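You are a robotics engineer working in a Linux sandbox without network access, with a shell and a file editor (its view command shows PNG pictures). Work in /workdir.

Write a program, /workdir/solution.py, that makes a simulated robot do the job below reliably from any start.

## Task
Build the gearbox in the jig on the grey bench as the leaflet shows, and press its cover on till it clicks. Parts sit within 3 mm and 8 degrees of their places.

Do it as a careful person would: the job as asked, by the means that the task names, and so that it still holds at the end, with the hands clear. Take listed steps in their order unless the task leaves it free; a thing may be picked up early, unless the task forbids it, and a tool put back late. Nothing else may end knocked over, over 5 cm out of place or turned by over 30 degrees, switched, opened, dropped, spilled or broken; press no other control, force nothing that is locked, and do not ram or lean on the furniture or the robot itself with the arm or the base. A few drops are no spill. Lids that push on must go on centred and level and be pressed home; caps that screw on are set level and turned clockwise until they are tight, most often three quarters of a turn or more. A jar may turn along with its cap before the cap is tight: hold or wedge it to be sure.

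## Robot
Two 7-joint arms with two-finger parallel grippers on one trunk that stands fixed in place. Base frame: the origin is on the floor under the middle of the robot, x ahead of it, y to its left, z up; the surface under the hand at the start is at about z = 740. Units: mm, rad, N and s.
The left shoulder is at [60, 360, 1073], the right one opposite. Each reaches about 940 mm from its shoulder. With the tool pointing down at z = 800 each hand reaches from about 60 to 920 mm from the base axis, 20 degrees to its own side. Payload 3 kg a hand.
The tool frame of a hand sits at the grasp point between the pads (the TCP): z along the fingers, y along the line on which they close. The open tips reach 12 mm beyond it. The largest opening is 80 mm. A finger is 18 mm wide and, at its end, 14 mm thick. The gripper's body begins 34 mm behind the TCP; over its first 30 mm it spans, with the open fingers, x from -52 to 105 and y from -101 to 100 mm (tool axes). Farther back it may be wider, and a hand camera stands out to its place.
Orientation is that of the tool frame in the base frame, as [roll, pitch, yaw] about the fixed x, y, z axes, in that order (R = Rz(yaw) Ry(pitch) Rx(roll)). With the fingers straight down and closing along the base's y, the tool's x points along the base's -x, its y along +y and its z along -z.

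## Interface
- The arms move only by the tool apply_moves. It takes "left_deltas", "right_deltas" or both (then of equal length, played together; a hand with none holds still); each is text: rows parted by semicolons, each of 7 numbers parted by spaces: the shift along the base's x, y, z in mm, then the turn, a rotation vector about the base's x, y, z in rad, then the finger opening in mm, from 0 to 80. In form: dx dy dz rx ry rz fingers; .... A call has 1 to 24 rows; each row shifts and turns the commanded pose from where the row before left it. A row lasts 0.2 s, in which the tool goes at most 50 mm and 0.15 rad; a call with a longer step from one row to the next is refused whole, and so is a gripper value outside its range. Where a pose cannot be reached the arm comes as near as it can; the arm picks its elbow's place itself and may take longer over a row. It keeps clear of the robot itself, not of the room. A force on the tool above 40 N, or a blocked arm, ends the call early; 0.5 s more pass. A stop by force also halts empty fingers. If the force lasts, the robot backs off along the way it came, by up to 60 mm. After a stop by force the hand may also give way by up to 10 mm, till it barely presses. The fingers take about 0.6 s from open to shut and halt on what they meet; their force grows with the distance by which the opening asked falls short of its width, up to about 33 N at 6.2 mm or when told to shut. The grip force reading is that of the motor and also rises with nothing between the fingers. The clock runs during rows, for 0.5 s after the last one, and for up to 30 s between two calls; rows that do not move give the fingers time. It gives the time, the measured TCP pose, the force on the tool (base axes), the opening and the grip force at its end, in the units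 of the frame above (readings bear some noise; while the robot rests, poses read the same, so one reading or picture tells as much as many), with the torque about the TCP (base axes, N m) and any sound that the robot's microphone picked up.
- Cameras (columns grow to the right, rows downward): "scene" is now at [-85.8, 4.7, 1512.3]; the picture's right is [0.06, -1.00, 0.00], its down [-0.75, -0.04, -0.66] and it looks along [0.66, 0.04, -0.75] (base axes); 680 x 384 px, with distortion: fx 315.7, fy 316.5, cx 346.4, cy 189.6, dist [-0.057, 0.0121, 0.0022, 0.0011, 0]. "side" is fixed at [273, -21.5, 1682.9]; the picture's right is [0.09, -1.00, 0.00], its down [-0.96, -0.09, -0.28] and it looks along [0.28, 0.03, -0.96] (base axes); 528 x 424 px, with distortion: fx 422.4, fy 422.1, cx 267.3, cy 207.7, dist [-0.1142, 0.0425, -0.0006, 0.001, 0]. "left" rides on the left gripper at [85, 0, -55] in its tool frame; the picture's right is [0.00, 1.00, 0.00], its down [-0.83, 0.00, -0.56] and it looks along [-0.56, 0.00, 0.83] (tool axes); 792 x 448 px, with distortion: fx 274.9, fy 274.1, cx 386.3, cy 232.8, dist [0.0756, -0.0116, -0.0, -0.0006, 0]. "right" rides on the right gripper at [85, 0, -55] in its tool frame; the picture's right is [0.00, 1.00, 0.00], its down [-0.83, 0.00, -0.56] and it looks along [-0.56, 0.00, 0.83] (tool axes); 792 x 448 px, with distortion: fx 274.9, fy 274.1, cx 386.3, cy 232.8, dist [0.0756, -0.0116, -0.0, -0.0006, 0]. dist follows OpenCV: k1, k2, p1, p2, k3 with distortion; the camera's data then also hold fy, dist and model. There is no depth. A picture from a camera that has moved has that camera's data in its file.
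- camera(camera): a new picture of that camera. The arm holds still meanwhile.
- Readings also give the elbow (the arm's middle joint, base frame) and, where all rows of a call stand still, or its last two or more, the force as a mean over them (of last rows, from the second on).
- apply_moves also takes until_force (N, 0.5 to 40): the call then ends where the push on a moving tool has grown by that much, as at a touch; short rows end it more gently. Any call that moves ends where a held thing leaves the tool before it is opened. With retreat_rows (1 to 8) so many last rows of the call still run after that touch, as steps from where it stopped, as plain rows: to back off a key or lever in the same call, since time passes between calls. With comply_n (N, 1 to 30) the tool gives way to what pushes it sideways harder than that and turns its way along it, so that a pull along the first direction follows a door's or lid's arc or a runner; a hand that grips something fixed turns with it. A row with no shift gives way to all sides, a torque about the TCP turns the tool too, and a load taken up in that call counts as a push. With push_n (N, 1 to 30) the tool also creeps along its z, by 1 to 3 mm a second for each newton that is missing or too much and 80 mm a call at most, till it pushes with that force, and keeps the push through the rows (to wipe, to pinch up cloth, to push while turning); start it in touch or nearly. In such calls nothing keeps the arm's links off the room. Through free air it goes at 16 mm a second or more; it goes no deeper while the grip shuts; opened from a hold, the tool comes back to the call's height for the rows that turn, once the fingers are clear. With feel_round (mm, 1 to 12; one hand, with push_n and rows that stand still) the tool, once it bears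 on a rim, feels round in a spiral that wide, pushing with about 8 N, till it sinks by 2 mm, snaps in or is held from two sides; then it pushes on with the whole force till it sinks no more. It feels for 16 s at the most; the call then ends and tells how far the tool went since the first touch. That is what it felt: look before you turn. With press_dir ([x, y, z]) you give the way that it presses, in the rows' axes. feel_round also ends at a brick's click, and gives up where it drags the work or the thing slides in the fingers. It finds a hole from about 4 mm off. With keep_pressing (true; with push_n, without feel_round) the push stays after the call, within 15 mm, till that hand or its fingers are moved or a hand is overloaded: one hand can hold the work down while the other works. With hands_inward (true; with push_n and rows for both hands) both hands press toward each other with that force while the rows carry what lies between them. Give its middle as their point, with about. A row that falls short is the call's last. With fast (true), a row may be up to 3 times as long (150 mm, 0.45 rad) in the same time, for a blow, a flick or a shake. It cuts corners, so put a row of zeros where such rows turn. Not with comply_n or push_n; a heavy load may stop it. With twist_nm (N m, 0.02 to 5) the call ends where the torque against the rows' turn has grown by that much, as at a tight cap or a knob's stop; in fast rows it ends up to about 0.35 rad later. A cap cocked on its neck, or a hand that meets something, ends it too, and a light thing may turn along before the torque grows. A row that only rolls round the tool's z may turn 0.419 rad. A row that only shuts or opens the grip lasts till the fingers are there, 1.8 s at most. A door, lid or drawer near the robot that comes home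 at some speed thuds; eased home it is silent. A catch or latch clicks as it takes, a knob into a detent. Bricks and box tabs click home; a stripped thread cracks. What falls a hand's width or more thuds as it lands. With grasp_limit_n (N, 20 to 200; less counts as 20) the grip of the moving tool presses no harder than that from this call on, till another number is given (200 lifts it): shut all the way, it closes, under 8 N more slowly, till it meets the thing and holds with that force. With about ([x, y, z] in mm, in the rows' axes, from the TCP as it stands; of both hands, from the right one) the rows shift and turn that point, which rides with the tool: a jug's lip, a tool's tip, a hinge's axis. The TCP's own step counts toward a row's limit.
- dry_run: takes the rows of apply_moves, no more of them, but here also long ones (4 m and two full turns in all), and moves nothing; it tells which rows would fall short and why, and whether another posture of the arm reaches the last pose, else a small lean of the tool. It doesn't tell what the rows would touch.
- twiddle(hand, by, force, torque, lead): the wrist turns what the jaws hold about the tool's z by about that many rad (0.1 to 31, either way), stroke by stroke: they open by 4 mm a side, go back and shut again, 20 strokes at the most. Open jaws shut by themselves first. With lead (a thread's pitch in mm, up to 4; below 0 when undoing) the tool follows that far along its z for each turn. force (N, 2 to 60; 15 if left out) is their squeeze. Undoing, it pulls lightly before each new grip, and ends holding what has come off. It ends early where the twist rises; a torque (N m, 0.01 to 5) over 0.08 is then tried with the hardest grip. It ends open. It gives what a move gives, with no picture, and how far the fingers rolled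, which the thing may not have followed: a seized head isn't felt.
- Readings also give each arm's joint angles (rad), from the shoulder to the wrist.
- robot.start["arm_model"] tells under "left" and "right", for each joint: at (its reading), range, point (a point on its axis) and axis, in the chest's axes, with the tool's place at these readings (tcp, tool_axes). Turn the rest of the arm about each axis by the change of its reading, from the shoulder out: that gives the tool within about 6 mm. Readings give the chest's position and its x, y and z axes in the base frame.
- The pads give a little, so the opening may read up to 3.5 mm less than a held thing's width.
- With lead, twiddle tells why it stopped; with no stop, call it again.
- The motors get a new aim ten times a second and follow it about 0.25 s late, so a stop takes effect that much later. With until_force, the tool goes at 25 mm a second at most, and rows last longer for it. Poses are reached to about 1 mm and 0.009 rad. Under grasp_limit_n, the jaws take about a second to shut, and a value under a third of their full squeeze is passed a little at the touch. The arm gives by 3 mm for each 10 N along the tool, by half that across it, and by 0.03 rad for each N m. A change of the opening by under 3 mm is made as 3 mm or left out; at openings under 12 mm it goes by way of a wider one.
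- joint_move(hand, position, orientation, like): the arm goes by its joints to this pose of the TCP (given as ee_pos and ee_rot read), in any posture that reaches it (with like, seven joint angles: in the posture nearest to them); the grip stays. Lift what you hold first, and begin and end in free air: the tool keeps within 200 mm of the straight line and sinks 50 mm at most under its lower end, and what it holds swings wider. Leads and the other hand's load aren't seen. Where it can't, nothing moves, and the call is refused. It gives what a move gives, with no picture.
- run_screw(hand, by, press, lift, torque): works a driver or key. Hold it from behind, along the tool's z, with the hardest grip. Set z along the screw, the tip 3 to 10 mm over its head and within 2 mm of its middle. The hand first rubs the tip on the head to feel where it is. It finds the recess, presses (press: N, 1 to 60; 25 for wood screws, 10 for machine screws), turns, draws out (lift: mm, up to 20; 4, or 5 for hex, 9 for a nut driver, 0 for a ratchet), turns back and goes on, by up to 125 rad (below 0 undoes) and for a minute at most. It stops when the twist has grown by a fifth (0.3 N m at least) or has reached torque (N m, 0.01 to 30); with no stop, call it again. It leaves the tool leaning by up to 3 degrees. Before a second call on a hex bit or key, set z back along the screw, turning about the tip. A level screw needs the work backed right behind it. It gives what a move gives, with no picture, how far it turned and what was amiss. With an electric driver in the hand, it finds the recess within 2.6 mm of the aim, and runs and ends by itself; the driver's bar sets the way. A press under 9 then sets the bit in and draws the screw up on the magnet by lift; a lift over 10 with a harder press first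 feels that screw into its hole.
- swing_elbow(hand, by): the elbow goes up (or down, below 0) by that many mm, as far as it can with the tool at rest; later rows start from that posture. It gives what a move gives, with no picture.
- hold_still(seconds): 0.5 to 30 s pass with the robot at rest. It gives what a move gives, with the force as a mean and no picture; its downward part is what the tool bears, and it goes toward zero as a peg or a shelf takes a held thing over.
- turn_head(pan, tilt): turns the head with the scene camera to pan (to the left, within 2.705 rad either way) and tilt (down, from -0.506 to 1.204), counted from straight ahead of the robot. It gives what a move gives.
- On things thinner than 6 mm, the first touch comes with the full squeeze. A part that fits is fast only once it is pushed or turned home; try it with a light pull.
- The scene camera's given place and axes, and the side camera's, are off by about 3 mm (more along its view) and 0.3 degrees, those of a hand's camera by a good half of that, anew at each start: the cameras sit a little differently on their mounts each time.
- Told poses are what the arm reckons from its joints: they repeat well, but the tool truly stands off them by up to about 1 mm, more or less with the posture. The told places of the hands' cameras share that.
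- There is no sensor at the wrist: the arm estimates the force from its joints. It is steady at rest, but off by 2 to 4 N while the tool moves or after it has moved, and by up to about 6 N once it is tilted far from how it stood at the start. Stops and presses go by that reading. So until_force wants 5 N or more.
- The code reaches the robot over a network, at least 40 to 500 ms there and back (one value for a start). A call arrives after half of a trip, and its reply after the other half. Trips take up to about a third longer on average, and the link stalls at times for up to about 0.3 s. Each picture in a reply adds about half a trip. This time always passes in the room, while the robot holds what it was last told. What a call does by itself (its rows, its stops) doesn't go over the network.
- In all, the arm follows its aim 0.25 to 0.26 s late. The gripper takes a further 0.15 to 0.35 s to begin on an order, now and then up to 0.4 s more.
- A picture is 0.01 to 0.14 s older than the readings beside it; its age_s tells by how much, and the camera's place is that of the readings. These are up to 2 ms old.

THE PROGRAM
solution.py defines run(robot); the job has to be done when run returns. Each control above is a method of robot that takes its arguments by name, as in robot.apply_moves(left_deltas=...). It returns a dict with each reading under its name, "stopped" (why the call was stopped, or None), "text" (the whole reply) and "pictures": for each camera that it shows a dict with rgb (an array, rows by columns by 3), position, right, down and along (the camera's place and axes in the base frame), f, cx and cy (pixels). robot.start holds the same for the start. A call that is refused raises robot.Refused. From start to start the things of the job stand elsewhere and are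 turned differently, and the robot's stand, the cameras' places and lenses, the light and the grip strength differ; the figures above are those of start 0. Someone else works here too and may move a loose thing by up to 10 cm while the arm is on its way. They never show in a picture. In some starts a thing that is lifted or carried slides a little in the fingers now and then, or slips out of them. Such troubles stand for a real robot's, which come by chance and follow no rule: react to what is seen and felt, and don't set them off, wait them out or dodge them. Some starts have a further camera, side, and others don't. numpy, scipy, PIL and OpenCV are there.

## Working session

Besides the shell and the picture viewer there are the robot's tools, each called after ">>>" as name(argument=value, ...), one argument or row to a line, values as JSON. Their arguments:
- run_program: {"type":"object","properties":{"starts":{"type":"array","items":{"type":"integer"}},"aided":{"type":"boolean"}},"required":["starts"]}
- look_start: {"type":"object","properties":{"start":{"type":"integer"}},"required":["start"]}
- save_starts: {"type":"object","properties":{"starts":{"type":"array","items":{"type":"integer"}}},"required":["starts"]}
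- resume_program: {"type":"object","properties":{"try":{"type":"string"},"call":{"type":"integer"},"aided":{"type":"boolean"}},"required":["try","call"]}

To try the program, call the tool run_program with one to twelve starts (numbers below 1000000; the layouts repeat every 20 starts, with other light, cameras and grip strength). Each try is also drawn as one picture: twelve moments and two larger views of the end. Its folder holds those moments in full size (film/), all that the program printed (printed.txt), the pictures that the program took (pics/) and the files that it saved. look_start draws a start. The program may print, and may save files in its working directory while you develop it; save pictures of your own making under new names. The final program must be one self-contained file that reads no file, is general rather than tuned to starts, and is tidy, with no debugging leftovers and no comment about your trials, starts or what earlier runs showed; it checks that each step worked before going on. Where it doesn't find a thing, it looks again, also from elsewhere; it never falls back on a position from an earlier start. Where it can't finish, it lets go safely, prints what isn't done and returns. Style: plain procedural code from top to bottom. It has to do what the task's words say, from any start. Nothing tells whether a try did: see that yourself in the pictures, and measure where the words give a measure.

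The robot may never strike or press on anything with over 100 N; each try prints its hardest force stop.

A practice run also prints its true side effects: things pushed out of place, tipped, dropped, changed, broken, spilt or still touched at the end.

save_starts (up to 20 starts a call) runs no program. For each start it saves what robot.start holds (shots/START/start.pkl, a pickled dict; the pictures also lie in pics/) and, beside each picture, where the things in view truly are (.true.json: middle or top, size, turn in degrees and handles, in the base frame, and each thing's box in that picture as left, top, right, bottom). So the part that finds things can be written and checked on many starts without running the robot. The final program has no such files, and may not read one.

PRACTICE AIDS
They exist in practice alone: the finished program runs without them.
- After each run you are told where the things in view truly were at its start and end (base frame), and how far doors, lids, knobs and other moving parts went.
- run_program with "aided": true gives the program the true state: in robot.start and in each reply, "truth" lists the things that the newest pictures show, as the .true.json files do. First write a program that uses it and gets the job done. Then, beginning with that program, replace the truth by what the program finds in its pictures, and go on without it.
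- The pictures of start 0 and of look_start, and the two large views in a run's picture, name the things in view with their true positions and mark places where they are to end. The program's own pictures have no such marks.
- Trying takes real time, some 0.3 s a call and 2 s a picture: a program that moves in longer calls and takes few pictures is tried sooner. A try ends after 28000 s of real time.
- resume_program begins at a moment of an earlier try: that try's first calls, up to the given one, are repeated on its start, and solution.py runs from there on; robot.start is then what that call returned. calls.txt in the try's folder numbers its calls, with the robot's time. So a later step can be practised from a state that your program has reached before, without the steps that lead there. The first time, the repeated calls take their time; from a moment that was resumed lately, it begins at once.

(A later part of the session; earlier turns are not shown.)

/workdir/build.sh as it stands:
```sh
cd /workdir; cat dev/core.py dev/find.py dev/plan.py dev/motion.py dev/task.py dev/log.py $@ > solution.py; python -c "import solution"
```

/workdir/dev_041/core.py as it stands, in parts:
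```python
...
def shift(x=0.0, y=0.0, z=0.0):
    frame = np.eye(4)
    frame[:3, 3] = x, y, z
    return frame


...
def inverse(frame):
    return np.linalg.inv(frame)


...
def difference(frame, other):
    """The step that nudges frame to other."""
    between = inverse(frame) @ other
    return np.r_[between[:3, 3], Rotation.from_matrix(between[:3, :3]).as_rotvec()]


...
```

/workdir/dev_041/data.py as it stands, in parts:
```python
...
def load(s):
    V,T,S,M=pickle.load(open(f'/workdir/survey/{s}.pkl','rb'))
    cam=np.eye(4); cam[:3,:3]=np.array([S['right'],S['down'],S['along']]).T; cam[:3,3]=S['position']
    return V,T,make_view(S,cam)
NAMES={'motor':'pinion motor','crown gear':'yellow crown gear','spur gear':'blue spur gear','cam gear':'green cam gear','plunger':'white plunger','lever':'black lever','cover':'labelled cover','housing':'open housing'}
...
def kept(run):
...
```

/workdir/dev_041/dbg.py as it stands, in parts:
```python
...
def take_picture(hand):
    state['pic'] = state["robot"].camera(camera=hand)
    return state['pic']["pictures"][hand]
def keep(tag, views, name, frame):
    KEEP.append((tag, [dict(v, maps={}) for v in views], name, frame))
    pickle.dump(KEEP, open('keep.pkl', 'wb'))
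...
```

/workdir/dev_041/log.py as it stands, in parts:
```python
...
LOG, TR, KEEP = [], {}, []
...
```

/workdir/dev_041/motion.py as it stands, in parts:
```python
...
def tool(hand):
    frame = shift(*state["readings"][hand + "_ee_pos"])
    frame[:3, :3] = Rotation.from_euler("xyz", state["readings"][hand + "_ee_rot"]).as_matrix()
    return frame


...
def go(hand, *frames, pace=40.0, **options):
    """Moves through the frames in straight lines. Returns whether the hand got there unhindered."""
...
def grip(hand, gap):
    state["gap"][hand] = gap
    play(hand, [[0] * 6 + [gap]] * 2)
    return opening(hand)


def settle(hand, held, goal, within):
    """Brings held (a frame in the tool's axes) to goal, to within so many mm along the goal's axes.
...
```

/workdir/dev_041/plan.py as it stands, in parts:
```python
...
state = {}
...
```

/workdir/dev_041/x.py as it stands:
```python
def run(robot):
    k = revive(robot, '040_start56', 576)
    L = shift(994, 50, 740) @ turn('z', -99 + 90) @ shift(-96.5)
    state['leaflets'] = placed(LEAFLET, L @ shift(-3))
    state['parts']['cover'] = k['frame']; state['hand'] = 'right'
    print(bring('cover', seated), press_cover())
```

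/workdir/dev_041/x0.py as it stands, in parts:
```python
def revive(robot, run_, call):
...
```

```bash
cd /workdir; cat dev/log.py dev/x0.py dev/x.py dev/data.py; cat /tmp/l.sh /tmp/ed.py /tmp/p.py /tmp/s.py /tmp/k.py; ls runs | tail -30; grep -n TIP dev/*.py
```

```text
# DEBUG
import pickle, time
np.set_printoptions(precision=1, suppress=True, linewidth=170)
LOG, TR, KEEP = [], {}, []
NAMES = {'motor': 'pinion motor', 'crown gear': 'yellow crown gear', 'spur gear': 'blue spur gear', 'cam gear': 'green cam gear', 'plunger': 'white plunger', 'lever': 'black lever', 'cover': 'labelled cover', 'housing': 'open housing'}
CALLS = [0]
def log(*a):
    with open('log.txt', 'a') as f: print('%4d %4.0f' % (CALLS[0], state['readings']['t']), *a, file=f)
def dd(a, b):
    d = difference(a, b); d[3:] *= 57.3; return d
def take_picture(camera):
    r = state["robot"].camera(camera=camera)
    for t in r.get('truth', []): TR[t['name']] = t
    return r["pictures"][camera]
def tr(name, F=None):
    t = TR.get(NAMES[name])
    if not t: return ''
    return 'T%s y%d t%d' % (np.array(t['centre']) - middle_of(name, F) if F is not None else np.array(t['centre']), t['yaw'], t['tilt'])
def keep(tag, views, name, frame, **k):
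    with open('keep.pkl', 'ab') as f:
        pickle.dump(dict(tag=tag, views=[dict(v, maps={}, rgb=cv2.imencode('.png', v['rgb'])[1]) for v in views], name=name, frame=frame, housing=state['housing'], parts=dict(state['parts']), truth=dict(TR), call=CALLS[0], **k), f)
def descr(F):
    return '%s y%d p%d r%d' % (F[:3, 3], (yaw_of(F) + 180) % 360 - 180, np.degrees(np.arcsin(F[2, 0])), np.degrees(np.arcsin(F[2, 1])))
def note(name, hand, views, found, guess):
    F, s = max(found, key=lambda r: r[1])
    e = dd(state['housing'] @ SEATS[name], F)
    log('look', name, hand, ['%.2f' % r[1] for r in found], 'SEAT %s' % e if np.linalg.norm(e[:3]) < 15 else 'at %s moved %s' % (F[:3, 3], dd(guess, F)), tr(name, F), 'H', state['housing'][:3, 3])
    keep('look', views, name, F, guess=guess)
def note_hand(name, hand, view, frame, seen, share):
    sight = unit(middle_of(name, frame) - view["camera"][:3, 3]); d = middle_of(name, seen) - middle_of(name, frame)
    r = view['camera'][:3, 0]; extra = ''
    H = state['housing']
    if np.linalg.norm(frame[:2, 3] - H[:2, 3]) < 45 and name != 'cover':
        around = placed(JIG, H) + placed(MODELS[name], frame) + [p for n, f in state['parts'].items() for p in placed(MODELS[n], f)]
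        H2, s2 = fit(HOUSING, H, [view], (2, 2, .01, .01, .01, 1), around=around, spacing=1)
        extra = 'Hagain %s %.2f' % (dd(H @ shift(SEATS[name][0, 3]), H2 @ shift(SEATS[name][0, 3]))[[0, 1, 5]], s2)
    log('   hand', np.array([d @ r, d @ np.cross(sight, r), d @ sight]), dd(frame, seen)[3:], '%.2f' % share, 'gap', opening(hand), tr(name, frame), extra)
    keep('hand', [view], name, frame, tool=tool(hand), seen=seen)
def note_plan(name, p):
    if p is None: log('NO PLAN', name)
    else: log('plan', name, p['hand'], 'seat' if p['seats'] else 'RELAY', 'c%.1f' % p['cost'], p['gaps'], 'take', descr(p['take']), 'put', descr(p['put']), 'drop %.1f' % (p['put'] @ inverse(p['held']) - state['housing'] @ SEATS[name])[2, 3])
def note_press(hand, force):
    log('press', force, '%.1f' % (tool(hand)[2, 3] - state['housing'][2, 3] - TIP), state['readings'].get('heard'), state['readings'][hand + '_wrist_force'])
class Spy:
    def __init__(self, robot): self.robot = robot; self.start = robot.start; self.Refused = robot.Refused
    def __getattr__(self, key):
        def call(**k):
            r = getattr(self.robot, key)(**k); CALLS[0] += 1
            if r.get('stopped') or r.get('heard'): log('!!', key, {a: b for a, b in k.items() if 'deltas' not in a}, r.get('stopped'), r.get('heard'))
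            return r
        return call
def wrap(name, show=lambda r: not r):
    f = globals()[name]
    def g(*a, **k):
        r = f(*a, **k)
        if show(r): log('..', name, [x for x in a if isinstance(x, (str, int))], r if np.isscalar(r) or r is None else '')
        return r
    globals()[name] = g
for n in ('travel', 'settle', 'in_reach', 'look_at', 'fit_housing'): wrap(n)
wrap('take', lambda r: r is None); wrap('search', lambda r: True); wrap('nudge', lambda r: True); wrap('calibrate', lambda r: True)
_ready = get_ready
def get_ready():
    r = _ready()
    t = TR.get('gearbox leaflet')
    if t:
        L = shift(*t['centre'][:2], 740) @ turn('z', t['yaw'] + 90) @ shift(-96.5)
        log('leaflet', [carry(inverse(L), p['corners'][[0, 3]])[:, :2].ravel() for p in state['leaflets']])
    log('ready', [n for n in MODELS if n not in state['parts'] or NAMES[n] in TR and np.linalg.norm(np.array(TR[NAMES[n]]['centre']) - middle_of(n, state['parts'][n])) > 5], len(state['clutter']))
    return r
_run = run
def run(robot):
    t0 = time.time()
    _run(Spy(robot))
    log('end', round(time.time() - t0))
def revive(robot, run_, call):
    K = []
    with open(f'/workdir/runs/{run_}/keep.pkl', 'rb') as f:
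        while True:
            try: K.append(pickle.load(f))
            except EOFError: break
    k = [k for k in K if k['call'] <= call][-1]
    state.clear()
    state.update(robot=robot, readings=robot.hold_still(seconds=0.5), mount={}, parts=k['parts'], leaflets=[], housing=k['housing'], jig=k['housing'],
                 edge=k['housing'][0, 3] - 365, clutter=[], doubts=[], measured_by=None, hand="left", sounds="", random=np.random.default_rng(0))
    state["aim"] = {hand: tool(hand) for hand in SHOULDERS}
    state['gap'] = {hand: 80.0 for hand in SHOULDERS}
    for j in K:
        if j['tag'] == 'hand':
            m = inverse(j['tool']) @ j['views'][0]['camera']
            L = [l for l in open(f'/workdir/runs/{run_}/log.txt') if ' plan ' in l and int(l.split()[0]) <= j['call']][-1]
            state['mount']['left' if ' left ' in L else 'right'] = m
    return k
def trial():
    n = int(open('/tmp/trial.txt').read()); open('/tmp/trial.txt', 'w').write(str(n + 1)); return n
def run(robot):
    k = revive(robot, *[('042_start67', 165), ('042_start70', 200)][trial()]); hand = 'left'; name = 'spur gear'
    state['gap'][hand] = 8.3
    F = k['parts'][name]
    take = lambda h: F @ shift(y=-3.55) @ shift(4.5, 0, h + TIP) @ turn('z', 0) @ DOWN
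    if (take(0)[:3, 1] @ tool(hand)[:3, 1]) < 0:
        take = lambda h: F @ shift(y=-3.55) @ shift(4.5, 0, h + TIP) @ turn('z', 180) @ DOWN
    print(dd(take(3.2), tool(hand)))
    for _ in range(2):
        go(hand, take(5)); go(hand, take(-0.5), until_force=5, pace=1.5)
        print('touch', dd(take(0), tool(hand)), state['readings']['left_wrist_force'])
    for h in (2.2, 2.5, 2.8, 3.1, 3.4, 3.7):
        settle(hand, np.eye(4), take(h), (0.45, 0.25, 0.12))
        e = dd(take(0), tool(hand)); grip(hand, 0)
        print(h, e, opening(hand), state['readings']['left_wrist_force'], dd(take(0), tool(hand)))
        grip(hand, 8.3)
import sys; sys.path.insert(0,'/workdir/dev')
import pickle, numpy as np
from viz import *
def load(s):
    V,T,S,M=pickle.load(open(f'/workdir/survey/{s}.pkl','rb'))
    cam=np.eye(4); cam[:3,:3]=np.array([S['right'],S['down'],S['along']]).T; cam[:3,3]=S['position']
    return V,T,make_view(S,cam)
NAMES={'motor':'pinion motor','crown gear':'yellow crown gear','spur gear':'blue spur gear','cam gear':'green cam gear','plunger':'white plunger','lever':'black lever','cover':'labelled cover','housing':'open housing'}
def tframe(T,name):
    t=T[NAMES[name]]; F = shift(*t['centre']) @ turn('z', t['yaw'])
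    if 'crown' in name: F = F @ turn('x', 20.5 if t['tilt']>10 else t['tilt'])
    if 'lever' in name: F = F @ (turn('y', t['tilt']) if t['tilt']<80 else turn('x',90)) @ shift(-5, 0, .75)
    if 'cover' in name: F = F @ turn('x',t['tilt']) @ shift(0, 0, -4.5)
    if 'housing' in name: F = F @ shift(0, 0, 6)
    return F
def load2(s): return pickle.load(open(f'/workdir/survey2/{s}.pkl','rb'))
def dd(a,b):
    d=difference(a,b); d[3:]*=57.3; return d
def leaf(T):
    t=T['gearbox leaflet']; return shift(*t['centre'][:2],740)@turn('z',t['yaw']+90)@shift(-96.5)
def kept(run):
    out=[]
    with open(f'/workdir/runs/{run}/keep.pkl','rb') as f:
        while True:
            try: k=pickle.load(f)
            except EOFError: break
            for v in k['views']: v['rgb']=cv2.imdecode(v['rgb'],1)
            k['run']=run; out.append(k)
    return out
def known_of(k):
    p=placed(KIT+WALLS,k['housing'])
    for n,f in k['parts'].items():
        if n!=k['name']: p+=placed(MODELS[n],f)
    return p
# usage: l.sh run from to
tail -n +4 /workdir/runs/$1/log.txt | awk -v a=${2:-0} -v b=${3:-9999} '$1>=a && $1<=b' | grep -v "${4:-   hand}" | sed 's/ H \[.*//; s/; the commanded pose.*//; s/  */ /g; s/\[ /[/g; s/the force on the tool changed by as much as was asked/touch/; s/apply_moves//' | cut -c1-190
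def sub(path, old, new, count=1):
    path = '/workdir/dev/' + path
    s = open(path).read()
    assert old in s, (path, old[:60])
    open(path, 'w').write(s.replace(old, new, count))
def between(path, start, end, new):
    path = '/workdir/dev/' + path
    s = open(path).read()
    i = s.index(start); j = s.index(end, i)
    open(path, 'w').write(s[:i] + new + s[j:])
import sys; sys.path.insert(0,'/workdir/dev')
from data import *
import time
exec(open('/workdir/dev/find.py').read())
exec(open('/workdir/dev/plan.py').read())
import os
def poses(s):
    f=f'/tmp/poses{s}.pkl'
    if not os.path.exists(f):
        V,T,S,C=load2(s); H=tframe(T,'housing'); P={}
        for n in MODELS:
            c=np.array(T[NAMES[n]]['centre'])
            r=find_part(n,C[n],c[:2],(75,75) if n=='cover' else (35,35),placed(KIT+WALLS,H))
            P[n]=r[0][0] if r[0][1]>.46 else tframe(T,n)
            if r[0][1]<.55: print('low',s,n,r[0][1])
        pickle.dump((H,leaf(T),P),open(f,'wb'))
    return pickle.load(open(f,'rb'))
def descr(F): 
    return 'yaw %d tilt %d/%d'%(heading(F[:3,1])-90,np.degrees(np.arcsin(F[2,0])),np.degrees(np.arcsin(F[2,1])))
if __name__=='__main__':
  for s in map(int,sys.argv[1:]):
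    H,L,P=poses(s)
    state['housing']=H
    state["edge"]=H[0,3]-368; state['doubts']=[]; state['clutter']=[]; state['leaflets']=placed(LEAFLET,L@shift(-3))+placed([block('',(315,900),(-120,135),(-20,16))],H)
    state['parts']={n:(f@spin([0,np.arctan2(f[2,0],f[2,2]),0]) if "gear" in n else f) for n,f in P.items()}
    out=[]; t0=time.time()
    for n in MODELS:
        p=choose(n,None,True)
        if p is None: out.append(f'\n    {n}: NONE')
        elif not p['seats'] or p['cost']>9: out.append(f"\n    {n}: {'seat' if p['seats'] else 'RELAY'} {p['cost']:.1f} {p['hand']} w{p['gaps']} take {descr(p['take'])} room {room(p['take'],p['gaps'],obstacles(n)):.1f} strain {strain(p['hand'],p['take']):.2f} put {p['put'][:3,3].round()} {descr(p['put'])}")
        state['parts'][n]=H@SEATS[n]
    print(s,round(time.time()-t0,1),''.join(out),flush=True)
import re,glob,sys,collections
N=collections.Counter(); S=collections.defaultdict(list); M=collections.defaultdict(list)
for f in sorted(sum((glob.glob(f'/workdir/runs/{a}*/log.txt') for a in sys.argv[1:]),[])):
    run=f.split('/')[-2]; run=run[1:3]+'_'+run.split('start')[1]; key=None; hands=0
    for l in open(f):
        m=re.search(r'plan (.*?) (left|right) (seat|RELAY) c\S+ \((\S+),',l)
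        if m: key=(m.group(1),m.group(4)); hands=0
        if '   hand' in l:
            hands+=1
            if hands==1: N[key]+=1
        if 'left the tool' in l: S[key].append(run+':'+l.split()[0])
        if '.. take' in l: M[key].append(run+':'+l.split()[0])
for k in sorted(N): print(k,N[k],'slips',S[k],'None',M[k])
import sys; sys.path.insert(0,'/workdir/dev')
from data import *
ims=[];lab=[]
for a in sys.argv[1:]:
    run,calls=a.split(':'); K=kept(run)
    for c in calls.split(','):
        seat=c.endswith('s'); c=int(c.rstrip('s'))
        for k in K:
            if k['call']==c:
                n=k['name']; F=k['housing']@SEATS[n] if seat else k['frame']; e=140 if n=='cover' else 50
                for v in k['views']:
                    ims.append(over(v,MODELS[n],F,e,e*.8,300/e,around=known_of(k),right=v['camera'][:3,0])); lab.append(f'{c} {n}')
sheet(ims,5 if len(ims)%3 else 3 if len(ims)<10 else 6,labels=lab)
036_start58
036_start59
037_start52
038_start56
039_start52
040_start40
040_start43
040_start44
040_start45
040_start51
040_start52
040_start53
040_start56
041_start56
042_start60
042_start61
042_start62
042_start63
042_start64
042_start65
042_start66
042_start67
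042_start68
042_start69
042_start70
042_start71
043_start67
044_start70
045_start67
046_start70
dev/core.py:152:TIP = 12.4
dev/e2.py:4:    grasp = shift(-2, 0, TIP - 2) @ DOWN
dev/e2.py:10:    final = shift(2, 5.1, TIP + 3.6) @ turn('z', flip) @ DOWN
dev/e2.py:11:    grasp = shift(2, 5.1, 3.6) @ turn('x', -tilt * 0) @ shift(0, 0, TIP) @ turn('z', flip) @ DOWN
dev/e2.py:14:    a, b = pick(h, 'spur gear', shift(2, -3.55, TIP + 2.8) @ DOWN, 2.3, spare=6)
dev/e2.py:16:    a, b = pick(h, 'cam gear', shift(2, -1.5, TIP + 2.4) @ DOWN, 12.2, spare=6)
dev/e3.py:4:    a, b = pick(h, 'plunger', shift(2, 0, TIP - .5) @ turn('z', 180) @ DOWN, 7.5, spare=6)
dev/e3.py:6:    a, b = pick(h, 'lever', shift(0, 0, TIP - .5) @ DOWN, 6.4, spare=6)
dev/e4.py:8:    grasp = shift(-3, 0, 1) @ turn('x', 9) @ shift(z=TIP) @ turn('z', 180) @ DOWN
dev/e4.py:11:    a = inverse(shift(-3, 0, TIP + 1) @ turn('z', 180) @ DOWN)
dev/e4.py:22:    travel(h, H @ shift(-3, 0, TIP + 16) @ turn('z', 180) @ DOWN)
dev/e4.py:23:    go(h, shift(z=-12) @ tool(h), until_force=5); print('touch', tool(h)[2, 3] - H[2, 3] - TIP, force(h))
dev/e4.py:26:        print(n, tool(h)[2, 3] - H[2, 3] - TIP, force(h), {k: v for k, v in r.items() if 'sound' in k or 'hear' in k}, r['stopped'], 'click' in r['text'])
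dev/log.py:45:    log('press', force, '%.1f' % (tool(hand)[2, 3] - state['housing'][2, 3] - TIP), state['readings'].get('heard'), state['readings'][hand + '_wrist_force'])
dev/plan.py:19:    finger = [((-9.2, 9.2), (narrow / 2, wide / 2 + 14), (-6, TIP), 0),
dev/plan.py:103:        tail = shift(*tip) @ shift(z=TIP) @ turn("z", flip) @ DOWN
dev/plan.py:119:END_TIPS = [(0, 0, -2), (6, 0, -1.5), (-6, 0, -1.5)]
dev/plan.py:132:    + grips([ENDWISE], 30, END_TIPS + [(x, 0, -0.3) for x in either_way(3, 6)], ANY_PITCH, cost=2),
dev/plan.py:134:    + grips([shift(5) @ ENDWISE], 27.1, END_TIPS, ANY_PITCH, cost=2)
dev/plan.py:185:TIPPY = ("motor", "plunger", "lever")
dev/plan.py:219:            if fall > (4.5 if name in TIPPY and cost < HALFWAY else 12) or total >= best[0]:
dev/plan.py:284:            start, end = (shift(*caught.mean(axis=0)[:2], top - depth + TIP) @ turn("z", course)
dev/task.py:305:    above = upright(*carry(state["parts"]["cover"], (-3, 0, TIP + 16)), housing_yaw(hand))
dev/x.py:5:    take = lambda h: F @ shift(y=-3.55) @ shift(4.5, 0, h + TIP) @ turn('z', 0) @ DOWN
dev/x.py:7:        take = lambda h: F @ shift(y=-3.55) @ shift(4.5, 0, h + TIP) @ turn('z', 180) @ DOWN
```

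```bash
cd /workdir; sh /tmp/l.sh 042_start65 | tail -75 | head -50; grep -n "plan lever" runs/04[02]*/log.txt | awk '{print $1,$6,$7,$8,$9,$10,$11}' | sed 's/runs.//; s/.log.txt//' | awk '{print}' | tr '\n' ';' | cut -c1-6000
```

```text
 77 150 !!  {'until_force': 8} stopped in row 2 (left hand): touch
 88 166 look motor left ['0.75', '0.70'] at [452.7 9.6 747.7] moved [0.3 0.2 -3. -0. 0.4 -0.2] T[0.3 0.9 0.3] y-90 t0
 90 166 plan motor left seat c1.0 (20, 26) take [452.7 11.5 758.1] y-90 p0 r0 put [614.9 19.7 773.2] y-89 p0 r0 drop 6.0
 100 186 !!  {} stopped in row 7 (left hand): the held thing left the tool
 100 188 .. travel ['left', 'motor'] False
 111 202 look motor left ['0.15', '0.73'] at [565.6 26. 749.8] moved [-10.2 -23.6 -10.4 -82.2 4.1 -4.5] T[-0.5 0.6 0.2] y-97 t82
 118 222 look motor left ['0.82', '0.77'] at [565.1 26.1 750.2] moved [-0.1 -0.4 -0.4 0.1 1.1 0. ] T[-0. 0.5 -0.2] y-97 t82
 120 222 plan motor left RELAY c35.4 (31, 37) take [563.5 25.7 762.1] y173 p-22 r0 put [440.5 9.5 755.8] y-179 p43 r0 drop -4.3
 153 290 look motor left ['0.69', '0.72'] at [450.6 9.8 747.6] moved [0.3 -0.8 -5.5 16.2 0.1 -0.3] T[0.4 0.8 0.4] y-90 t0
 156 300 plan motor right seat c2.0 (20, 26) take [450.6 11.7 758. ] y89 p0 r0 put [614.9 19.7 773.2] y90 p0 r0 drop 6.0
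 172 324 look motor right ['0.68', '0.63'] at [450.2 11.1 746.3] moved [-1.4 -0.5 -1.3 0.1 -1.4 0.1] T[0.8 -0.6 1.7] y-90 t0
 174 324 plan motor right seat c1.0 (20, 26) take [450.2 13.4 756.6] y89 p1 r0 put [614.4 19.6 772.9] y89 p0 r0 drop 6.0
 210 380 look motor right ['0.76', '0.71'] SEAT [0.6 -0.1 0.1 -0.1 -1.6 0.7] T[1. -0. 0.2] y-90 t0
 226 416 look crown gear right ['0.94'] at [520.3 -62.4 744.3] moved [-0.5 0.1 -0.5 0.3 -0.1 -0.2] T[0.7 -0.6 0.7] y-56 t22
 228 416 plan crown gear right seat c0.3 (2.2, 8.2) take [520.3 -64.8 761.1] y123 p0 r-22 put [619.4 -4.1 777.5] y89 p0 r0 drop 4.0
 258 459 look crown gear right ['0.91'] SEAT [0.3 -0.1 0.3 -1.3 -0.1 -0. ] T[0.8 -0.6 0.4] y-91 t22
 275 489 look spur gear left ['1.04'] at [575.1 196.9 760.3] moved [0. 0.1 0.6 -0.5 -0. -0.1] T[-0.1 0.1 -0.3] y-90 t0
 277 489 plan spur gear left seat c6.5 (2.3, 8.3) take [571.4 192.4 775.8] y-89 p0 r0 put [611.6 -15.3 777.6] y-90 p0 r0 drop 4.0
 301 522 .. take ['spur gear'] None
 310 533 look spur gear left ['0.13', '0.98'] at [571.9 175.4 751.6] moved [21.5 -3.6 -8.6 32. -11.3 -36.6] T[0.1 -0.4 -0.6] y-11 t102
 317 549 look spur gear left ['1.03'] at [571.9 175.1 751.5] moved [0.2 0.1 -0.2 0.9 0. 0. ] T[0.1 -0.1 -0.5] y-11 t102
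 319 549 plan spur gear left seat c4.7 (2.3, 8.3) take [562.6 176.5 763.6] y-127 p0 r20 put [611.6 -15.3 777.1] y-90 p0 r0 drop 4.0
 344 587 look spur gear left ['0.93'] SEAT [0.2 -0.3 -0.1 0.7 -0.2 -1.8] T[0.2 -0. -0.3] y88 t112
 353 600 look cam gear left ['0.93'] at [575.2 112.9 760. ] moved [-0.2 0.6 -0.2 -1.2 -0. 0.5] T[-0.2 0.1 -0. ] y-90 t0
 355 600 plan cam gear left RELAY c17.6 (11.7, 17.7) take [569. 112.8 770.5] y0 p0 r0 put [495.7 -30. 756.7] y0 p0 r0 drop -12.1
 391 652 look cam gear left ['0.93'] at [502.7 -30.1 744.7] moved [0.6 0.7 -1.4 -10.9 0. 0.6] T[0.3 0.1 0.3] y-92 t16
 393 652 plan cam gear left seat c0.1 (12.2, 18.2) take [503.9 -32.1 759. ] y-89 p0 r-11 put [613.1 -21.3 776.4] y-90 p0 r0 drop 4.0
 416 687 look cam gear left ['1.01'] SEAT [0.6 -0.5 -0.1 -0.1 -0.3 -0.1] T[-0.6 -0.2 -0.1] y-90 t22
 432 708 look plunger left ['1.04'] at [575. -159.9 757.2] moved [-0.1 -1. 0.1 0. -0.1 -0.2] T[-0. -0. -0.2] y90 t0
 434 708 plan plunger left seat c1.2 (7.5, 13.5) take [575. -157.9 769.1] y-90 p0 r0 put [615. -54. 773.6] y-90 p0 r0 drop 7.0
 469 758 look plunger left ['1.00'] SEAT [0.2 0.2 0.3 -0.3 -0.3 -0.2] T[0.2 0.1 -0.8] y90 t0
 478 772 look lever left ['0.20'] at [575.7 48. 750.6] moved [-0.1 -3.6 -0. 23.8 -10.4 2. ] T[5.3 3.9 -6.1] y-103 t90
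 478 772 .. look_at ['lever', 'left'] False
 509 864 look lever left ['0.66'] at [580.6 52.8 743.3] moved [0.1 1.2 1.4 -8.9 1.4 -3.8] T[-0.8 -0. 0.1] y-103 t90
 509 864 .. search ['lever'] True
 516 876 look lever left ['0.75', '0.58'] at [580.4 53.1 743.9] moved [-0.3 -0.5 -0.4 1. 0.6 1.7] T[-0.5 -0.4 -0.3] y-103 t90
 516 876 NO PLAN lever
 521 902 .. nudge ['lever'] True
 528 913 look lever left ['0.31', '0.82', '0.41'] at [577.3 28.9 743.5] moved [10.7 -0.9 -0.2 4.9 27.3 0.6] T[-0.4 0.4 0.1] y-131 t90
 530 913 plan lever left RELAY c89.4 (28.6, 34.6) take [567.1 25.7 753.1] y-15 p0 r0 put [486.3 -27.8 756.6] y24 p2 r-6 drop -11.4
 539 955 .. take ['lever'] None
 549 972 look lever left ['0.85'] at [576.8 31. 742.8] moved [-1.2 0.9 -1.7 3.4 -0.3 -2. ] T[0. -0.6 0.7] y-131 t89
 551 972 plan lever left RELAY c81.1 (28.6, 34.6) take [567.3 27.5 753. ] y164 p-1 r0 put [487.5 -27.9 755.4] y-155 p-5 r3 drop -13.2
 566 997 .. take ['lever'] None
 577 1019 look lever right ['0.60', '0.55'] at [577.2 32.1 742.1] moved [-1. 0.7 -0.5 -4.8 1.7 -3.6] T[-0.2 0.1 0.9] y-132 t90
 579 1019 plan lever right RELAY c88.9 (28.6, 34.6) take [566.9 28.7 753.8] y-17 p1 r1 put [486.2 -29.2 755.3] y24 p0 r0 drop -13.8
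 590 1054 .. take ['lever'] None
 600 1071 look lever right ['0.86'] at [576.1 33.9 742.6] moved [-0.6 -0.4 -2. 3.2 -0.7 3.6] T[0.8 -0.7 0.8] y-132 t89
 602 1071 plan lever right RELAY c88.8 (28.6, 34.6) take [565.7 30.8 753. ] y163 p0 r0 put [483.1 -24.5 755. ] y174 p-2 r3 drop -13.8
 615 1093 .. take ['lever'] None
040_start40:59: right seat c7.4 (6.4, 12.4) take;040_start43:42: right seat c0.5 (6.4, 12.4) take;040_start44:48: right seat c1.3 (6.4, 12.4) take;040_start45:64: left RELAY c23.2 (28.6, 34.6) take;040_start45:68: left RELAY c24.0 (28.6, 34.6) take;040_start45:72: right RELAY c23.3 (28.6, 34.6) take;040_start45:77: right RELAY c68.3 (13, 19) take;040_start45:82: right RELAY c46.8 (28.6, 34.6) take;040_start45:87: right seat c1.3 (6.4, 12.4) take;040_start51:41: left seat c11.4 (6.4, 12.4) take;040_start52:49: right seat c13.2 (6.4, 12.4) take;040_start53:46: left seat c10.0 (6.4, 12.4) take;040_start56:68: left seat c8.6 (6.4, 12.4) take;042_start60:49: right seat c5.9 (6.4, 12.4) take;042_start62:43: right seat c1.3 (6.4, 12.4) take;042_start63:43: right seat c1.2 (6.4, 12.4) take;042_start63:45: right seat c0.5 (6.4, 12.4) take;042_start64:56: right seat c1.3 (6.4, 12.4) take;042_start65:74: left RELAY c89.4 (28.6, 34.6) take;042_start65:78: left RELAY c81.1 (28.6, 34.6) take;042_start65:82: right RELAY c88.9 (28.6, 34.6) take;042_start65:86: right RELAY c88.8 (28.6, 34.6) take;042_start65:90: right RELAY c97.3 (28.6, 34.6) take;042_start65:94: right RELAY c94.0 (28.6, 34.6) take;042_start65:98: right RELAY c94.4 (28.6, 34.6) take;042_start65:102: right RELAY c94.1 (28.6, 34.6) take;042_start65:106: left RELAY c86.9 (28.6, 34.6) take;042_start65:110: left RELAY c88.0 (28.6, 34.6) take;042_start65:114: left RELAY c88.0 (28.6, 34.6) take;042_start65:118: left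 RELAY c89.7 (28.6, 34.6) take;042_start66:60: left RELAY c72.0 (13, 19) take;042_start66:65: left RELAY c55.2 (28.6, 34.6) take;042_start66:70: left seat c1.4 (6.4, 12.4) take;042_start68:41: right seat c3.6 (6.4, 12.4) take;042_start69:49: left seat c0.9 (6.4, 12.4) take;042_start71:53: left seat c11.4 (6.4, 12.4) take;
```

```bash
cd /workdir; python /tmp/s.py 036 040 042; sh /tmp/l.sh 042_start68 | tail -32
```

```text
('cam gear', '11.7') 25 slips ['40_56:345'] None []
('cam gear', '12.2') 21 slips ['40_40:248', '40_44:292', '40_45:269', '40_45:382', '42_60:283', '42_61:244', '42_62:274', '42_64:303'] None ['42_60:285']
('cover', '24') 22 slips ['42_62:472'] None ['40_51:473']
('cover', '72.1') 9 slips ['42_68:474'] None ['42_66:614']
('crown gear', '13.8') 5 slips [] None []
('crown gear', '2.2') 34 slips ['36_57:207'] None ['36_54:116', '36_57:158', '36_57:182', '36_59:184', '42_66:190', '42_69:164']
('lever', '13') 2 slips [] None []
('lever', '28.6') 17 slips [] None ['40_45:517', '40_45:538', '40_45:559', '42_65:539', '42_65:566', '42_65:590', '42_65:615', '42_65:635', '42_65:656', '42_65:679', '42_65:704', '42_65:732', '42_65:753', '42_65:789', '42_65:810']
('lever', '6.4') 23 slips ['36_57:445'] None []
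('motor', '20') 39 slips ['40_56:69', '42_61:79', '42_65:100'] None ['40_52:61', '42_66:53']
('motor', '31') 2 slips [] None []
('plunger', '30') 1 slips [] None []
('plunger', '7.5') 26 slips ['40_40:287', '40_40:358'] None ['40_40:360']
('spur gear', '2.3') 32 slips ['36_56:179', '42_71:171'] None ['36_56:181', '36_56:263', '42_65:301', '42_67:173', '42_70:215', '42_71:208']
 216 281 look spur gear left ['0.89'] SEAT [0.4 0.2 0.3 0.5 -0.2 -1.8] T[-0.1 -0.1 -0.1] y-92 t22
 225 291 look cam gear left ['0.89'] at [574.9 113.3 760. ] moved [-0.2 0.5 0.6 -0.4 -0. 0.3] T[0.1 -0.3 0. ] y-90 t0
 227 291 plan cam gear left RELAY c17.3 (11.7, 17.7) take [568.6 113.3 770.5] y0 p0 r0 put [497.7 -20. 756.7] y0 p0 r0 drop -11.5
 258 328 look cam gear left ['0.85', '0.80'] at [504.7 -19.1 744.6] moved [-1. 1.3 -1.6 -10.6 0.5 -1.5] T[0.3 0.1 0.4] y-89 t15
 260 328 plan cam gear left seat c0.1 (12.2, 18.2) take [505.7 -21.1 758.8] y-91 p0 r-10 put [613.4 -21.1 776.1] y-90 p0 r0 drop 4.0
 311 389 look cam gear left ['0.99'] SEAT [-0.1 0.3 0.3 1.4 -0.2 -0.4] T[0.1 -0.5 -0. ] y-90 t22
 327 405 look plunger left ['1.02'] at [575.1 -159.5 756.7] moved [0.3 -0.9 -0.3 -0. -0. 0.3] T[-0.1 -0.4 0.3] y90 t0
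 329 405 plan plunger left seat c1.1 (7.5, 13.5) take [575.1 -157.4 768.6] y-89 p0 r0 put [614.8 -53. 772.8] y-89 p0 r0 drop 7.0
 359 440 look plunger left ['0.98'] SEAT [0.3 -0.3 0.4 -0.4 -1. -0.1] T[0.2 -0.3 -0.3] y90 t0
 376 465 look lever right ['0.93'] at [627.3 -210.6 749.2] moved [-0.4 -0.2 0.8 -1.6 0.6 1. ] T[-0. 0.4 0.4] y-122 t25
 378 465 plan lever right seat c3.6 (6.4, 12.4) take [625. -214. 760.6] y58 p-10 r0 put [619.6 -31.6 774.7] y90 p11 r0 drop 5.5
 408 500 look lever right ['0.77', '0.80'] SEAT [-0.8 0.2 0.1 1.4 -0.3 1.1] T[0.1 -0.7 0.4] y-89 t0
 415 519 look motor right ['0.86'] SEAT [0.5 0.6 -0.3 0.7 -3.2 0.2] T[0.2 0.6 -0. ] y-89 t0
 422 527 look crown gear right ['0.79', '0.74'] SEAT [0.4 0.3 0.6 -0.9 -0.2 0.5] T[0.4 0. -0.5] y-90 t22
 429 540 look spur gear right ['0.98'] SEAT [-0. 0.9 -0. 1.9 -0.2 -0.1] T[-0.1 0.1 0.1] y-90 t22
 436 548 look cam gear right ['0.99'] SEAT [-0.6 -0. -0.1 -0.1 -0.2 0.1] T[0.8 0.1 0.2] y-90 t22
 443 556 look plunger right ['1.03'] SEAT [1. 0.1 0.4 -0.4 0. 1. ] T[-0.1 -0.4 -0.3] y91 t0
 450 565 look lever right ['0.84', '0.81'] SEAT [-0.7 0.2 0.1 0.9 -1.1 0.9] T[0.5 -0.7 0.5] y-89 t0
 459 588 look cover right ['1.05'] at [735.6 -195.6 739.9] moved [0.3 1.8 -0.7 0.2 -1. -1.4] T[0.3 -0.4 -0.6] y-90 t0
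 461 588 plan cover right RELAY c19.3 (72.1, 78.1) take [751.5 -176.8 756.8] y0 p-17 r0 put [439.8 -1.2 757.5] y0 p-18 r0 drop -19.6
 474 602 !!  {} stopped in row 14 (right hand): the held thing left the tool
 474 605 .. travel ['right', 'cover'] False
 492 625 look cover right ['0.91'] at [431.5 -20.7 740.6] moved [0.7 7. -12.6 -0.2 -1.1 -1.8] T[0.5 -1.4 -1.3] y-92 t0
 494 625 plan cover right seat c0.0 (24, 30) take [431.7 -17.4 756.4] y88 p1 r0 put [615.3 -16.3 779.2] y90 p0 r0 drop 3.0
 509 642 !!  {'until_force': 5} stopped in row 2 (right hand): touch
 518 654 look cover right ['0.98'] SEAT [1.2 0.3 1.1 1.2 -0.3 -0.1] T[0.5 -0.5 -0.1] y-90 t0
 521 658 !!  {'until_force': 5} stopped in row 2 (right hand): touch
 521 659 press 5 9.7 None [0.9, -0.8, -0.6]
 522 661 press 15 8.6 None [-5.0, -2.5, 16.6]
 523 661 !!  {'push_n': 25} None snap
 523 663 press 25 7.8 snap [-9.1, -4.7, 24.8]
 526 669 end 1163
```

```bash
cd /workdir; ls runs/042_start68 runs/042_start68/film; cat runs/042_start68/printed.txt; grep "look plunger\|look cover" runs/042_start68/log.txt | cut -c1-200; python - <<'E'
import sys; sys.path.insert(0,'/workdir/dev')
from data import *
K=kept('042_start68')
for k in K[-6:]:
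    print(k['call'],k['tag'],k['name'],{n:(k['truth'][NAMES[n]]['centre'],k['truth'][NAMES[n]]['yaw']) for n in ('housing','plunger','cover') if NAMES[n] in k['truth']})
E
```

```text
runs/042_start68:
calls.txt
film
film.png
keep.pkl
log.txt
pics
printed.txt
solution.py

runs/042_start68/film:
00_0s.png
01_20s.png
02_73s.png
03_102s.png
04_129s.png
05_162s.png
06_214s.png
07_265s.png
08_328s.png
09_405s.png
10_540s.png
11_669s.png
The gearbox is built and its cover has clicked.
 327  405 look plunger left ['1.02'] at [ 575.1 -159.5  756.7] moved [ 0.3 -0.9 -0.3 -0.  -0.   0.3] T[-0.1 -0.4  0.3] y90 t0 H [614.6 -19.  760. ]
 359  440 look plunger left ['0.98'] SEAT [ 0.3 -0.3  0.4 -0.4 -1.  -0.1] T[ 0.2 -0.3 -0.3] y90 t0 H [614.4 -19.  760. ]
 443  556 look plunger right ['1.03'] SEAT [ 1.   0.1  0.4 -0.4  0.   1. ] T[-0.1 -0.4 -0.3] y91 t0 H [615.3 -19.5 760. ]
 459  588 look cover right ['1.05'] at [ 735.6 -195.6  739.9] moved [ 0.3  1.8 -0.7  0.2 -1.  -1.4] T[ 0.3 -0.4 -0.6] y-90 t0 H [615.1 -19.3 760.1]
 492  625 look cover right ['0.91'] at [431.5 -20.7 740.6] moved [  0.7   7.  -12.6  -0.2  -1.1  -1.8] T[ 0.5 -1.4 -1.3] y-92 t0 H [615.2 -19.2 760.3]
 518  654 look cover right ['0.98'] SEAT [ 1.2  0.3  1.1  1.2 -0.3 -0.1] T[ 0.5 -0.5 -0.1] y-90 t0 H [615.2 -19.2 760.3]
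472 hand cover {'housing': ([616.0, -19.0, 754.0], -90.0), 'plunger': ([615.0, -55.0, 754.0], 91.0), 'cover': ([736.0, -196.0, 745.0], -90.0)}
492 look cover {'housing': ([616.0, -19.0, 754.0], -90.0), 'plunger': ([615.0, -55.0, 754.0], 91.0), 'cover': ([432.0, -22.0, 744.0], -92.0)}
497 hand cover {'housing': ([616.0, -19.0, 754.0], -90.0), 'plunger': ([615.0, -55.0, 754.0], 91.0), 'cover': ([432.0, -22.0, 744.0], -92.0)}
503 hand cover {'housing': ([616.0, -19.0, 754.0], -90.0), 'plunger': ([615.0, -55.0, 754.0], 91.0), 'cover': ([432.0, -22.0, 745.0], -92.0)}
506 hand cover {'housing': ([616.0, -19.0, 754.0], -90.0), 'plunger': ([615.0, -55.0, 754.0], 91.0), 'cover': ([615.0, -21.0, 780.0], -90.0)}
518 look cover {'housing': ([616.0, -20.0, 754.0], -90.0), 'plunger': ([614.0, -59.0, 754.0], 89.0), 'cover': ([616.0, -21.0, 766.0], -90.0)}
```

```bash
cd /workdir; cat > /tmp/c.py <<'E'
import sys,glob; sys.path.insert(0,'/workdir/dev')
import pickle, numpy as np
from viz import *
from data import NAMES
def kept(run):
    out=[]
    with open(f'/workdir/runs/{run}/keep.pkl','rb') as f:
        while True:
            try: out.append(pickle.load(f))
            except EOFError: break
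    return out
for f in sorted(sum((glob.glob(f'/workdir/runs/{a}*/keep.pkl') for a in sys.argv[1:]),[])):
    run=f.split('/')[-2]; K=kept(run)
    if K[-1]['name']!='cover' or len(K)<3: continue
    a,b=K[-2],K[-1]
    s=''
    for n in NAMES:
        if n!='cover' and NAMES[n] in a['truth']:
            d=np.array(b['truth'][NAMES[n]]['centre'])-a['truth'][NAMES[n]]['centre']
            if np.abs(d).max()>0: s+=f' {n}{d.astype(int)}'
    e=difference(b['housing'],b['frame']); e[3:]*=57.3
    print(run,b['call'],e.round(1),s)
E
python /tmp/c.py 036 037 038 039 040 041 042; sed -n 500,522p runs/042_start68/calls.txt | cut -c1-220
```

```text
036_start54 442 [ 0.1  0.4  1.3  0.2 -0.4 -0.1]  motor[1 0 0] crown gear[1 1 0] spur gear[1 0 0] plunger[1 3 0] housing[1 0 0]
036_start55 438 [-1.1 -0.9  1.   1.6  0.2 -1.8]  motor[1 1 0] crown gear[1 2 0] spur gear[1 1 0] cam gear[1 2 0] plunger[-2  1  0] lever[-1  1  0] housing[-1  1  0]
036_start57 612 [-0.6  0.4  1.2  1.  -0.4 -0.1]  motor[0 1 0] cam gear[-1  0  0] plunger[-2  0  0] lever[0 1 0] housing[0 1 0]
036_start58 473 [ 0.6  0.3  1.3  0.3 -0.2 -0.2]  crown gear[1 0 0] cam gear[1 0 0] plunger[-1  1  0] housing[1 0 0]
036_start59 542 [ 0.1  0.3  1.4  3.3 -0.2 -0.2]  motor[ 0 -1  0] crown gear[ 0 -1  0] plunger[ 0 -1  0] housing[ 0 -1  0]
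040_start40 557 [ 0.5  0.7  1.2 -1.5 -0.4  0.3]  lever[1 0 0] housing[1 0 0]
040_start43 468 [-0.8  0.3  1.   2.6 -0.5  0.2]  motor[-1  0  0] crown gear[0 1 0] plunger[1 0 0] lever[1 0 0]
040_start44 552 [-0.   0.5  1.3  0.2 -0.3 -0.2]  motor[-1 -1  0] crown gear[ 1 -1  0] cam gear[ 0 -1  0] plunger[1 0 0] housing[ 0 -1  0]
040_start45 761 [-0.2 -0.6  1.3 -0.2 -0.5  0.8]  motor[-1 -1  0] crown gear[-1  0  0] spur gear[-2 -1  0] cam gear[-2  0  0] plunger[-2  0  0] housing[ 0 -1  0]
040_start51 518 [-0.9 -0.1  1.3  2.7 -0.1  0.1]  crown gear[-1  0  0] spur gear[0 1 0] lever[0 1 0]
040_start52 570 [-0.4  0.5  1.2 -2.7 -0.6 -0. ]  motor[0 1 0] spur gear[1 0 0] lever[1 0 0]
040_start53 500 [-0.5  0.   1.5 -1.7 -0.1  0.2]  motor[-1  1  0] crown gear[-1  0  0] cam gear[0 1 0] plunger[-1  0  0] lever[0 1 0]
040_start56 659 [ 73.6 134.9 -19.    0.3  -0.   -1.2] 
042_start60 567 [ 0.1  1.2  1.8  2.  -0.5 -1.4]  motor[1 0 0] spur gear[1 0 0] cam gear[1 0 0] housing[1 0 0]
042_start62 522 [-0.3  0.3  1.2 -0.8 -0.3 -0.1]  cam gear[0 1 0] plunger[-1  0  0] housing[1 1 0]
042_start63 474 [-0.3 -0.1  1.5 -0.8 -0.5  0.7]  motor[1 0 0] crown gear[1 0 0]
042_start64 636 [-0.7  0.9  1.5  1.  -0.3  0. ]  motor[1 1 0] crown gear[1 1 0] spur gear[1 1 0] cam gear[1 1 0] plunger[1 1 0] lever[1 0 0] housing[1 1 0]
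042_start66 690 [ 0.1  0.7  1.6 -0.8 -0.6 -0.1]  plunger[1 0 0]
042_start68 518 [ 1.2  0.3  1.1  1.2 -0.3 -0.1]  motor[ 0 -1  0] crown gear[ 0 -1  0] cam gear[ 0 -2  0] plunger[-1 -4  0] lever[ 0 -1  0] housing[ 0 -1  0]
042_start69 563 [ 0.1  0.1  1.  -0.3 -0.   0.4]  housing[1 0 0]
042_start71 529 [ 0.  -1.   1.3 -1.4 -0.3 -0.3]  motor[-2  0  0] crown gear[-2  0  0] spur gear[-2  0  0] cam gear[-1  0  0] plunger[-3 -1  0] lever[-1 -1  0] housing[-1  0  0]
500 633.2 s apply_moves
501 634.2 s apply_moves
502 635.6 s apply_moves
503 635.6 s camera
504 637.2 s apply_moves
505 639.8 s apply_moves
506 639.9 s camera
507 641.4 s apply_moves
508 642.4 s apply_moves
509 643.5 s apply_moves
510 644.9 s apply_moves
511 646.2 s apply_moves
512 647.8 s apply_moves
513 649.6 s apply_moves
514 649.8 s camera
515 651.8 s apply_moves
516 651.9 s camera
517 653.9 s apply_moves
518 654.0 s camera
519 656.1 s apply_moves
520 658.1 s apply_moves
521 659.3 s apply_moves
522 661.1 s apply_moves
```

```bash
cd /workdir; cat > dev/x.py <<'E'
def show(tag, hand):
    take_picture(hand)
    print(tag, 'z %.2f' % tool(hand)[2, 3], state['readings'][hand + '_wrist_force'], [(n[:3], TR[NAMES[n]]['centre'], TR[NAMES[n]]['yaw'], TR[NAMES[n]]['tilt']) for n in ('housing', 'plunger', 'cover', 'lever')])
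def run(robot):
    k = revive(robot, '042_start68', 506); hand = 'right'; name = 'cover'
    state['gap'][hand] = 20
    held = inverse(k['tool']) @ k['frame']
    goal = state['housing'] @ shift(z=3)
    show('start', hand)
    go(hand, goal @ inverse(held), until_force=8); show('down', hand)
    settle(hand, held, goal, (0.4, 0.2, 0.5)); show('settled', hand)
    go(hand, shift(z=-6) @ tool(hand), until_force=5); show('touch', hand)
    grip(hand, 30); show('open', hand)
    go(hand, shift(z=18) @ tool(hand), pace=8); show('up', hand)
E
sh build.sh dev/x0.py dev/x.py
```

```text
(no output)
```

>>> resume_program(
  try="042_start68",
  call=506,
  aided=true,
)

```text
start 68: the program ran to its end; ended at 649 s after 13 calls; force stops 0; side effects: none; picture: runs/047_start68/film.png
truly, at the start (base frame, mm): pinion motor middle [679.0, -17.0, 748.0], turned -135.0 degrees; yellow crown gear middle [714.0, 106.0, 745.0], turned 157.0 degrees; blue spur gear middle [575.0, 197.0, 760.0], turned -90.0 degrees; green cam gear middle [575.0, 113.0, 760.0], turned -90.0 degrees; white plunger middle [575.0, -160.0, 757.0], turned 90.0 degrees; black lever middle [625.0, -214.0, 747.0], turned -122.0 degrees; labelled cover middle [736.0, -196.0, 744.0], turned -90.0 degrees; open housing middle [615.0, -20.0, 754.0], turned -90.0 degrees; pond disc middle [600.0, -405.0, 754.0], turned -90.0 degrees; orange fish middle [730.0, -360.0, 759.0], turned -140.0 degrees; orange fish middle [730.0, -404.0, 759.0], turned -90.0 degrees
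truly, at the end (base frame, mm): pinion motor middle [616.0, 17.0, 757.0], turned -89.0 degrees; yellow crown gear middle [616.0, -3.0, 758.0], turned -90.0 degrees; blue spur gear middle [616.0, -12.0, 758.0], turned -90.0 degrees; green cam gear middle [616.0, -20.0, 758.0], turned -90.0 degrees; white plunger middle [615.0, -56.0, 754.0], turned 93.0 degrees; black lever middle [621.0, -38.0, 757.0], turned -91.0 degrees; labelled cover middle [616.0, -21.0, 766.0], turned -91.0 degrees; open housing middle [616.0, -20.0, 754.0], turned -90.0 degrees; gearbox leaflet middle [890.0, -53.0, 873.0], turned -89.0 degrees; orange fish middle [730.0, -360.0, 759.0], turned -140.0 degrees; pond disc middle [600.0, -405.0, 754.0], turned -90.0 degrees; orange fish middle [730.0, -404.0, 759.0], turned -90.0 degrees; orange fish middle [730.0, -448.0, 759.0], turned -40.0 degrees
start z 791.00 [1.3, 0.9, -0.5] [('hou', [616.0, -19.0, 754.0], -90.0, 0), ('plu', [615.0, -55.0, 754.0], 91.0, 0), ('cov', [615.0, -21.0, 780.0], -90.0, 1), ('lev', [621.0, -37.0, 757.0], -89.0, 0)]
down z 779.90 [0.5, 1.5, -0.2] [('hou', [616.0, -19.0, 754.0], -90.0, 0), ('plu', [615.0, -55.0, 754.0], 91.0, 0), ('cov', [616.0, -21.0, 768.0], -90.0, 1), ('lev', [621.0, -37.0, 757.0], -89.0, 0)]
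settled z 779.00 [0.5, 1.8, -0.5] [('hou', [615.0, -20.0, 754.0], -90.0, 0), ('plu', [615.0, -56.0, 754.0], 93.0, 0), ('cov', [616.0, -21.0, 767.0], -90.0, 2), ('lev', [621.0, -38.0, 757.0], -91.0, 0)]
touch z 777.10 [0.5, 1.7, -0.9] [('hou', [616.0, -20.0, 754.0], -90.0, 0), ('plu', [615.0, -56.0, 754.0], 93.0, 0), ('cov', [616.0, -21.0, 766.0], -91.0, 0), ('lev', [621.0, -38.0, 757.0], -91.0, 0)]
open z 777.10 [1.1, 1.6, -1.4] [('hou', [616.0, -20.0, 754.0], -90.0, 0), ('plu', [615.0, -56.0, 754.0], 93.0, 0), ('cov', [616.0, -21.0, 766.0], -91.0, 0), ('lev', [621.0, -38.0, 757.0], -91.0, 0)]
up z 794.90 [1.8, 0.1, -2.1] [('hou', [616.0, -20.0, 754.0], -90.0, 0), ('plu', [615.0, -56.0, 754.0], 93.0, 0), ('cov', [616.0, -21.0, 766.0], -91.0, 0), ('lev', [621.0, -38.0, 757.0], -91.0, 0)]
```

```bash
cd /workdir; cat > dev/x.py <<'E'
last = [None]
def show(tag, hand):
    T = {t['name']: t for t in state['readings']['truth']}
    now = {n: np.r_[T[NAMES[n]]['centre'][:2], T[NAMES[n]]['yaw']].astype(int) for n in ('housing', 'plunger', 'lever', 'motor')}
    s = ' '.join('%s%s' % (n[:3], now[n]) for n in now if last[0] is None or np.any(now[n] != last[0][n]))
    last[0] = now
    if s: print(tag, 'z %.1f' % (tool(hand)[2, 3] - 776.2), s)
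def run(robot):
    k = revive(robot, '042_start68', 506); hand = 'right'; name = 'cover'
    state['gap'][hand] = 20
    held = inverse(k['tool']) @ k['frame']
    take_picture(hand)
    H = state['housing']
    go(hand, H @ shift(z=8) @ inverse(held), until_force=8); show('down', hand)
    for cycle in range(3):
        settle(hand, held, H @ shift(z=6), (0.4, 0.2, 0.5)); show('B settled', hand)
        for z in np.arange(5.5, 0.9, -0.5):
            go(hand, shift(z=-0.5) @ state['aim'][hand], until_force=5); show('B %.1f' % z, hand)
        print('force', state['readings']['right_wrist_force'])
        go(hand, H @ shift(z=10) @ inverse(held), pace=4); show('B up', hand)
    for cycle in range(6):
        goal = H @ shift(z=3)
        go(hand, goal @ inverse(held), until_force=8); show('A down', hand)
        settle(hand, held, goal, (0.4, 0.2, 0.5)); show('A settled', hand)
        go(hand, shift(z=-6) @ tool(hand), until_force=5); show('A touch', hand)
        go(hand, H @ shift(z=15) @ inverse(held), pace=4); show('A up', hand)
E
sh build.sh dev/x0.py dev/x.py
```

```text
(no output)
```

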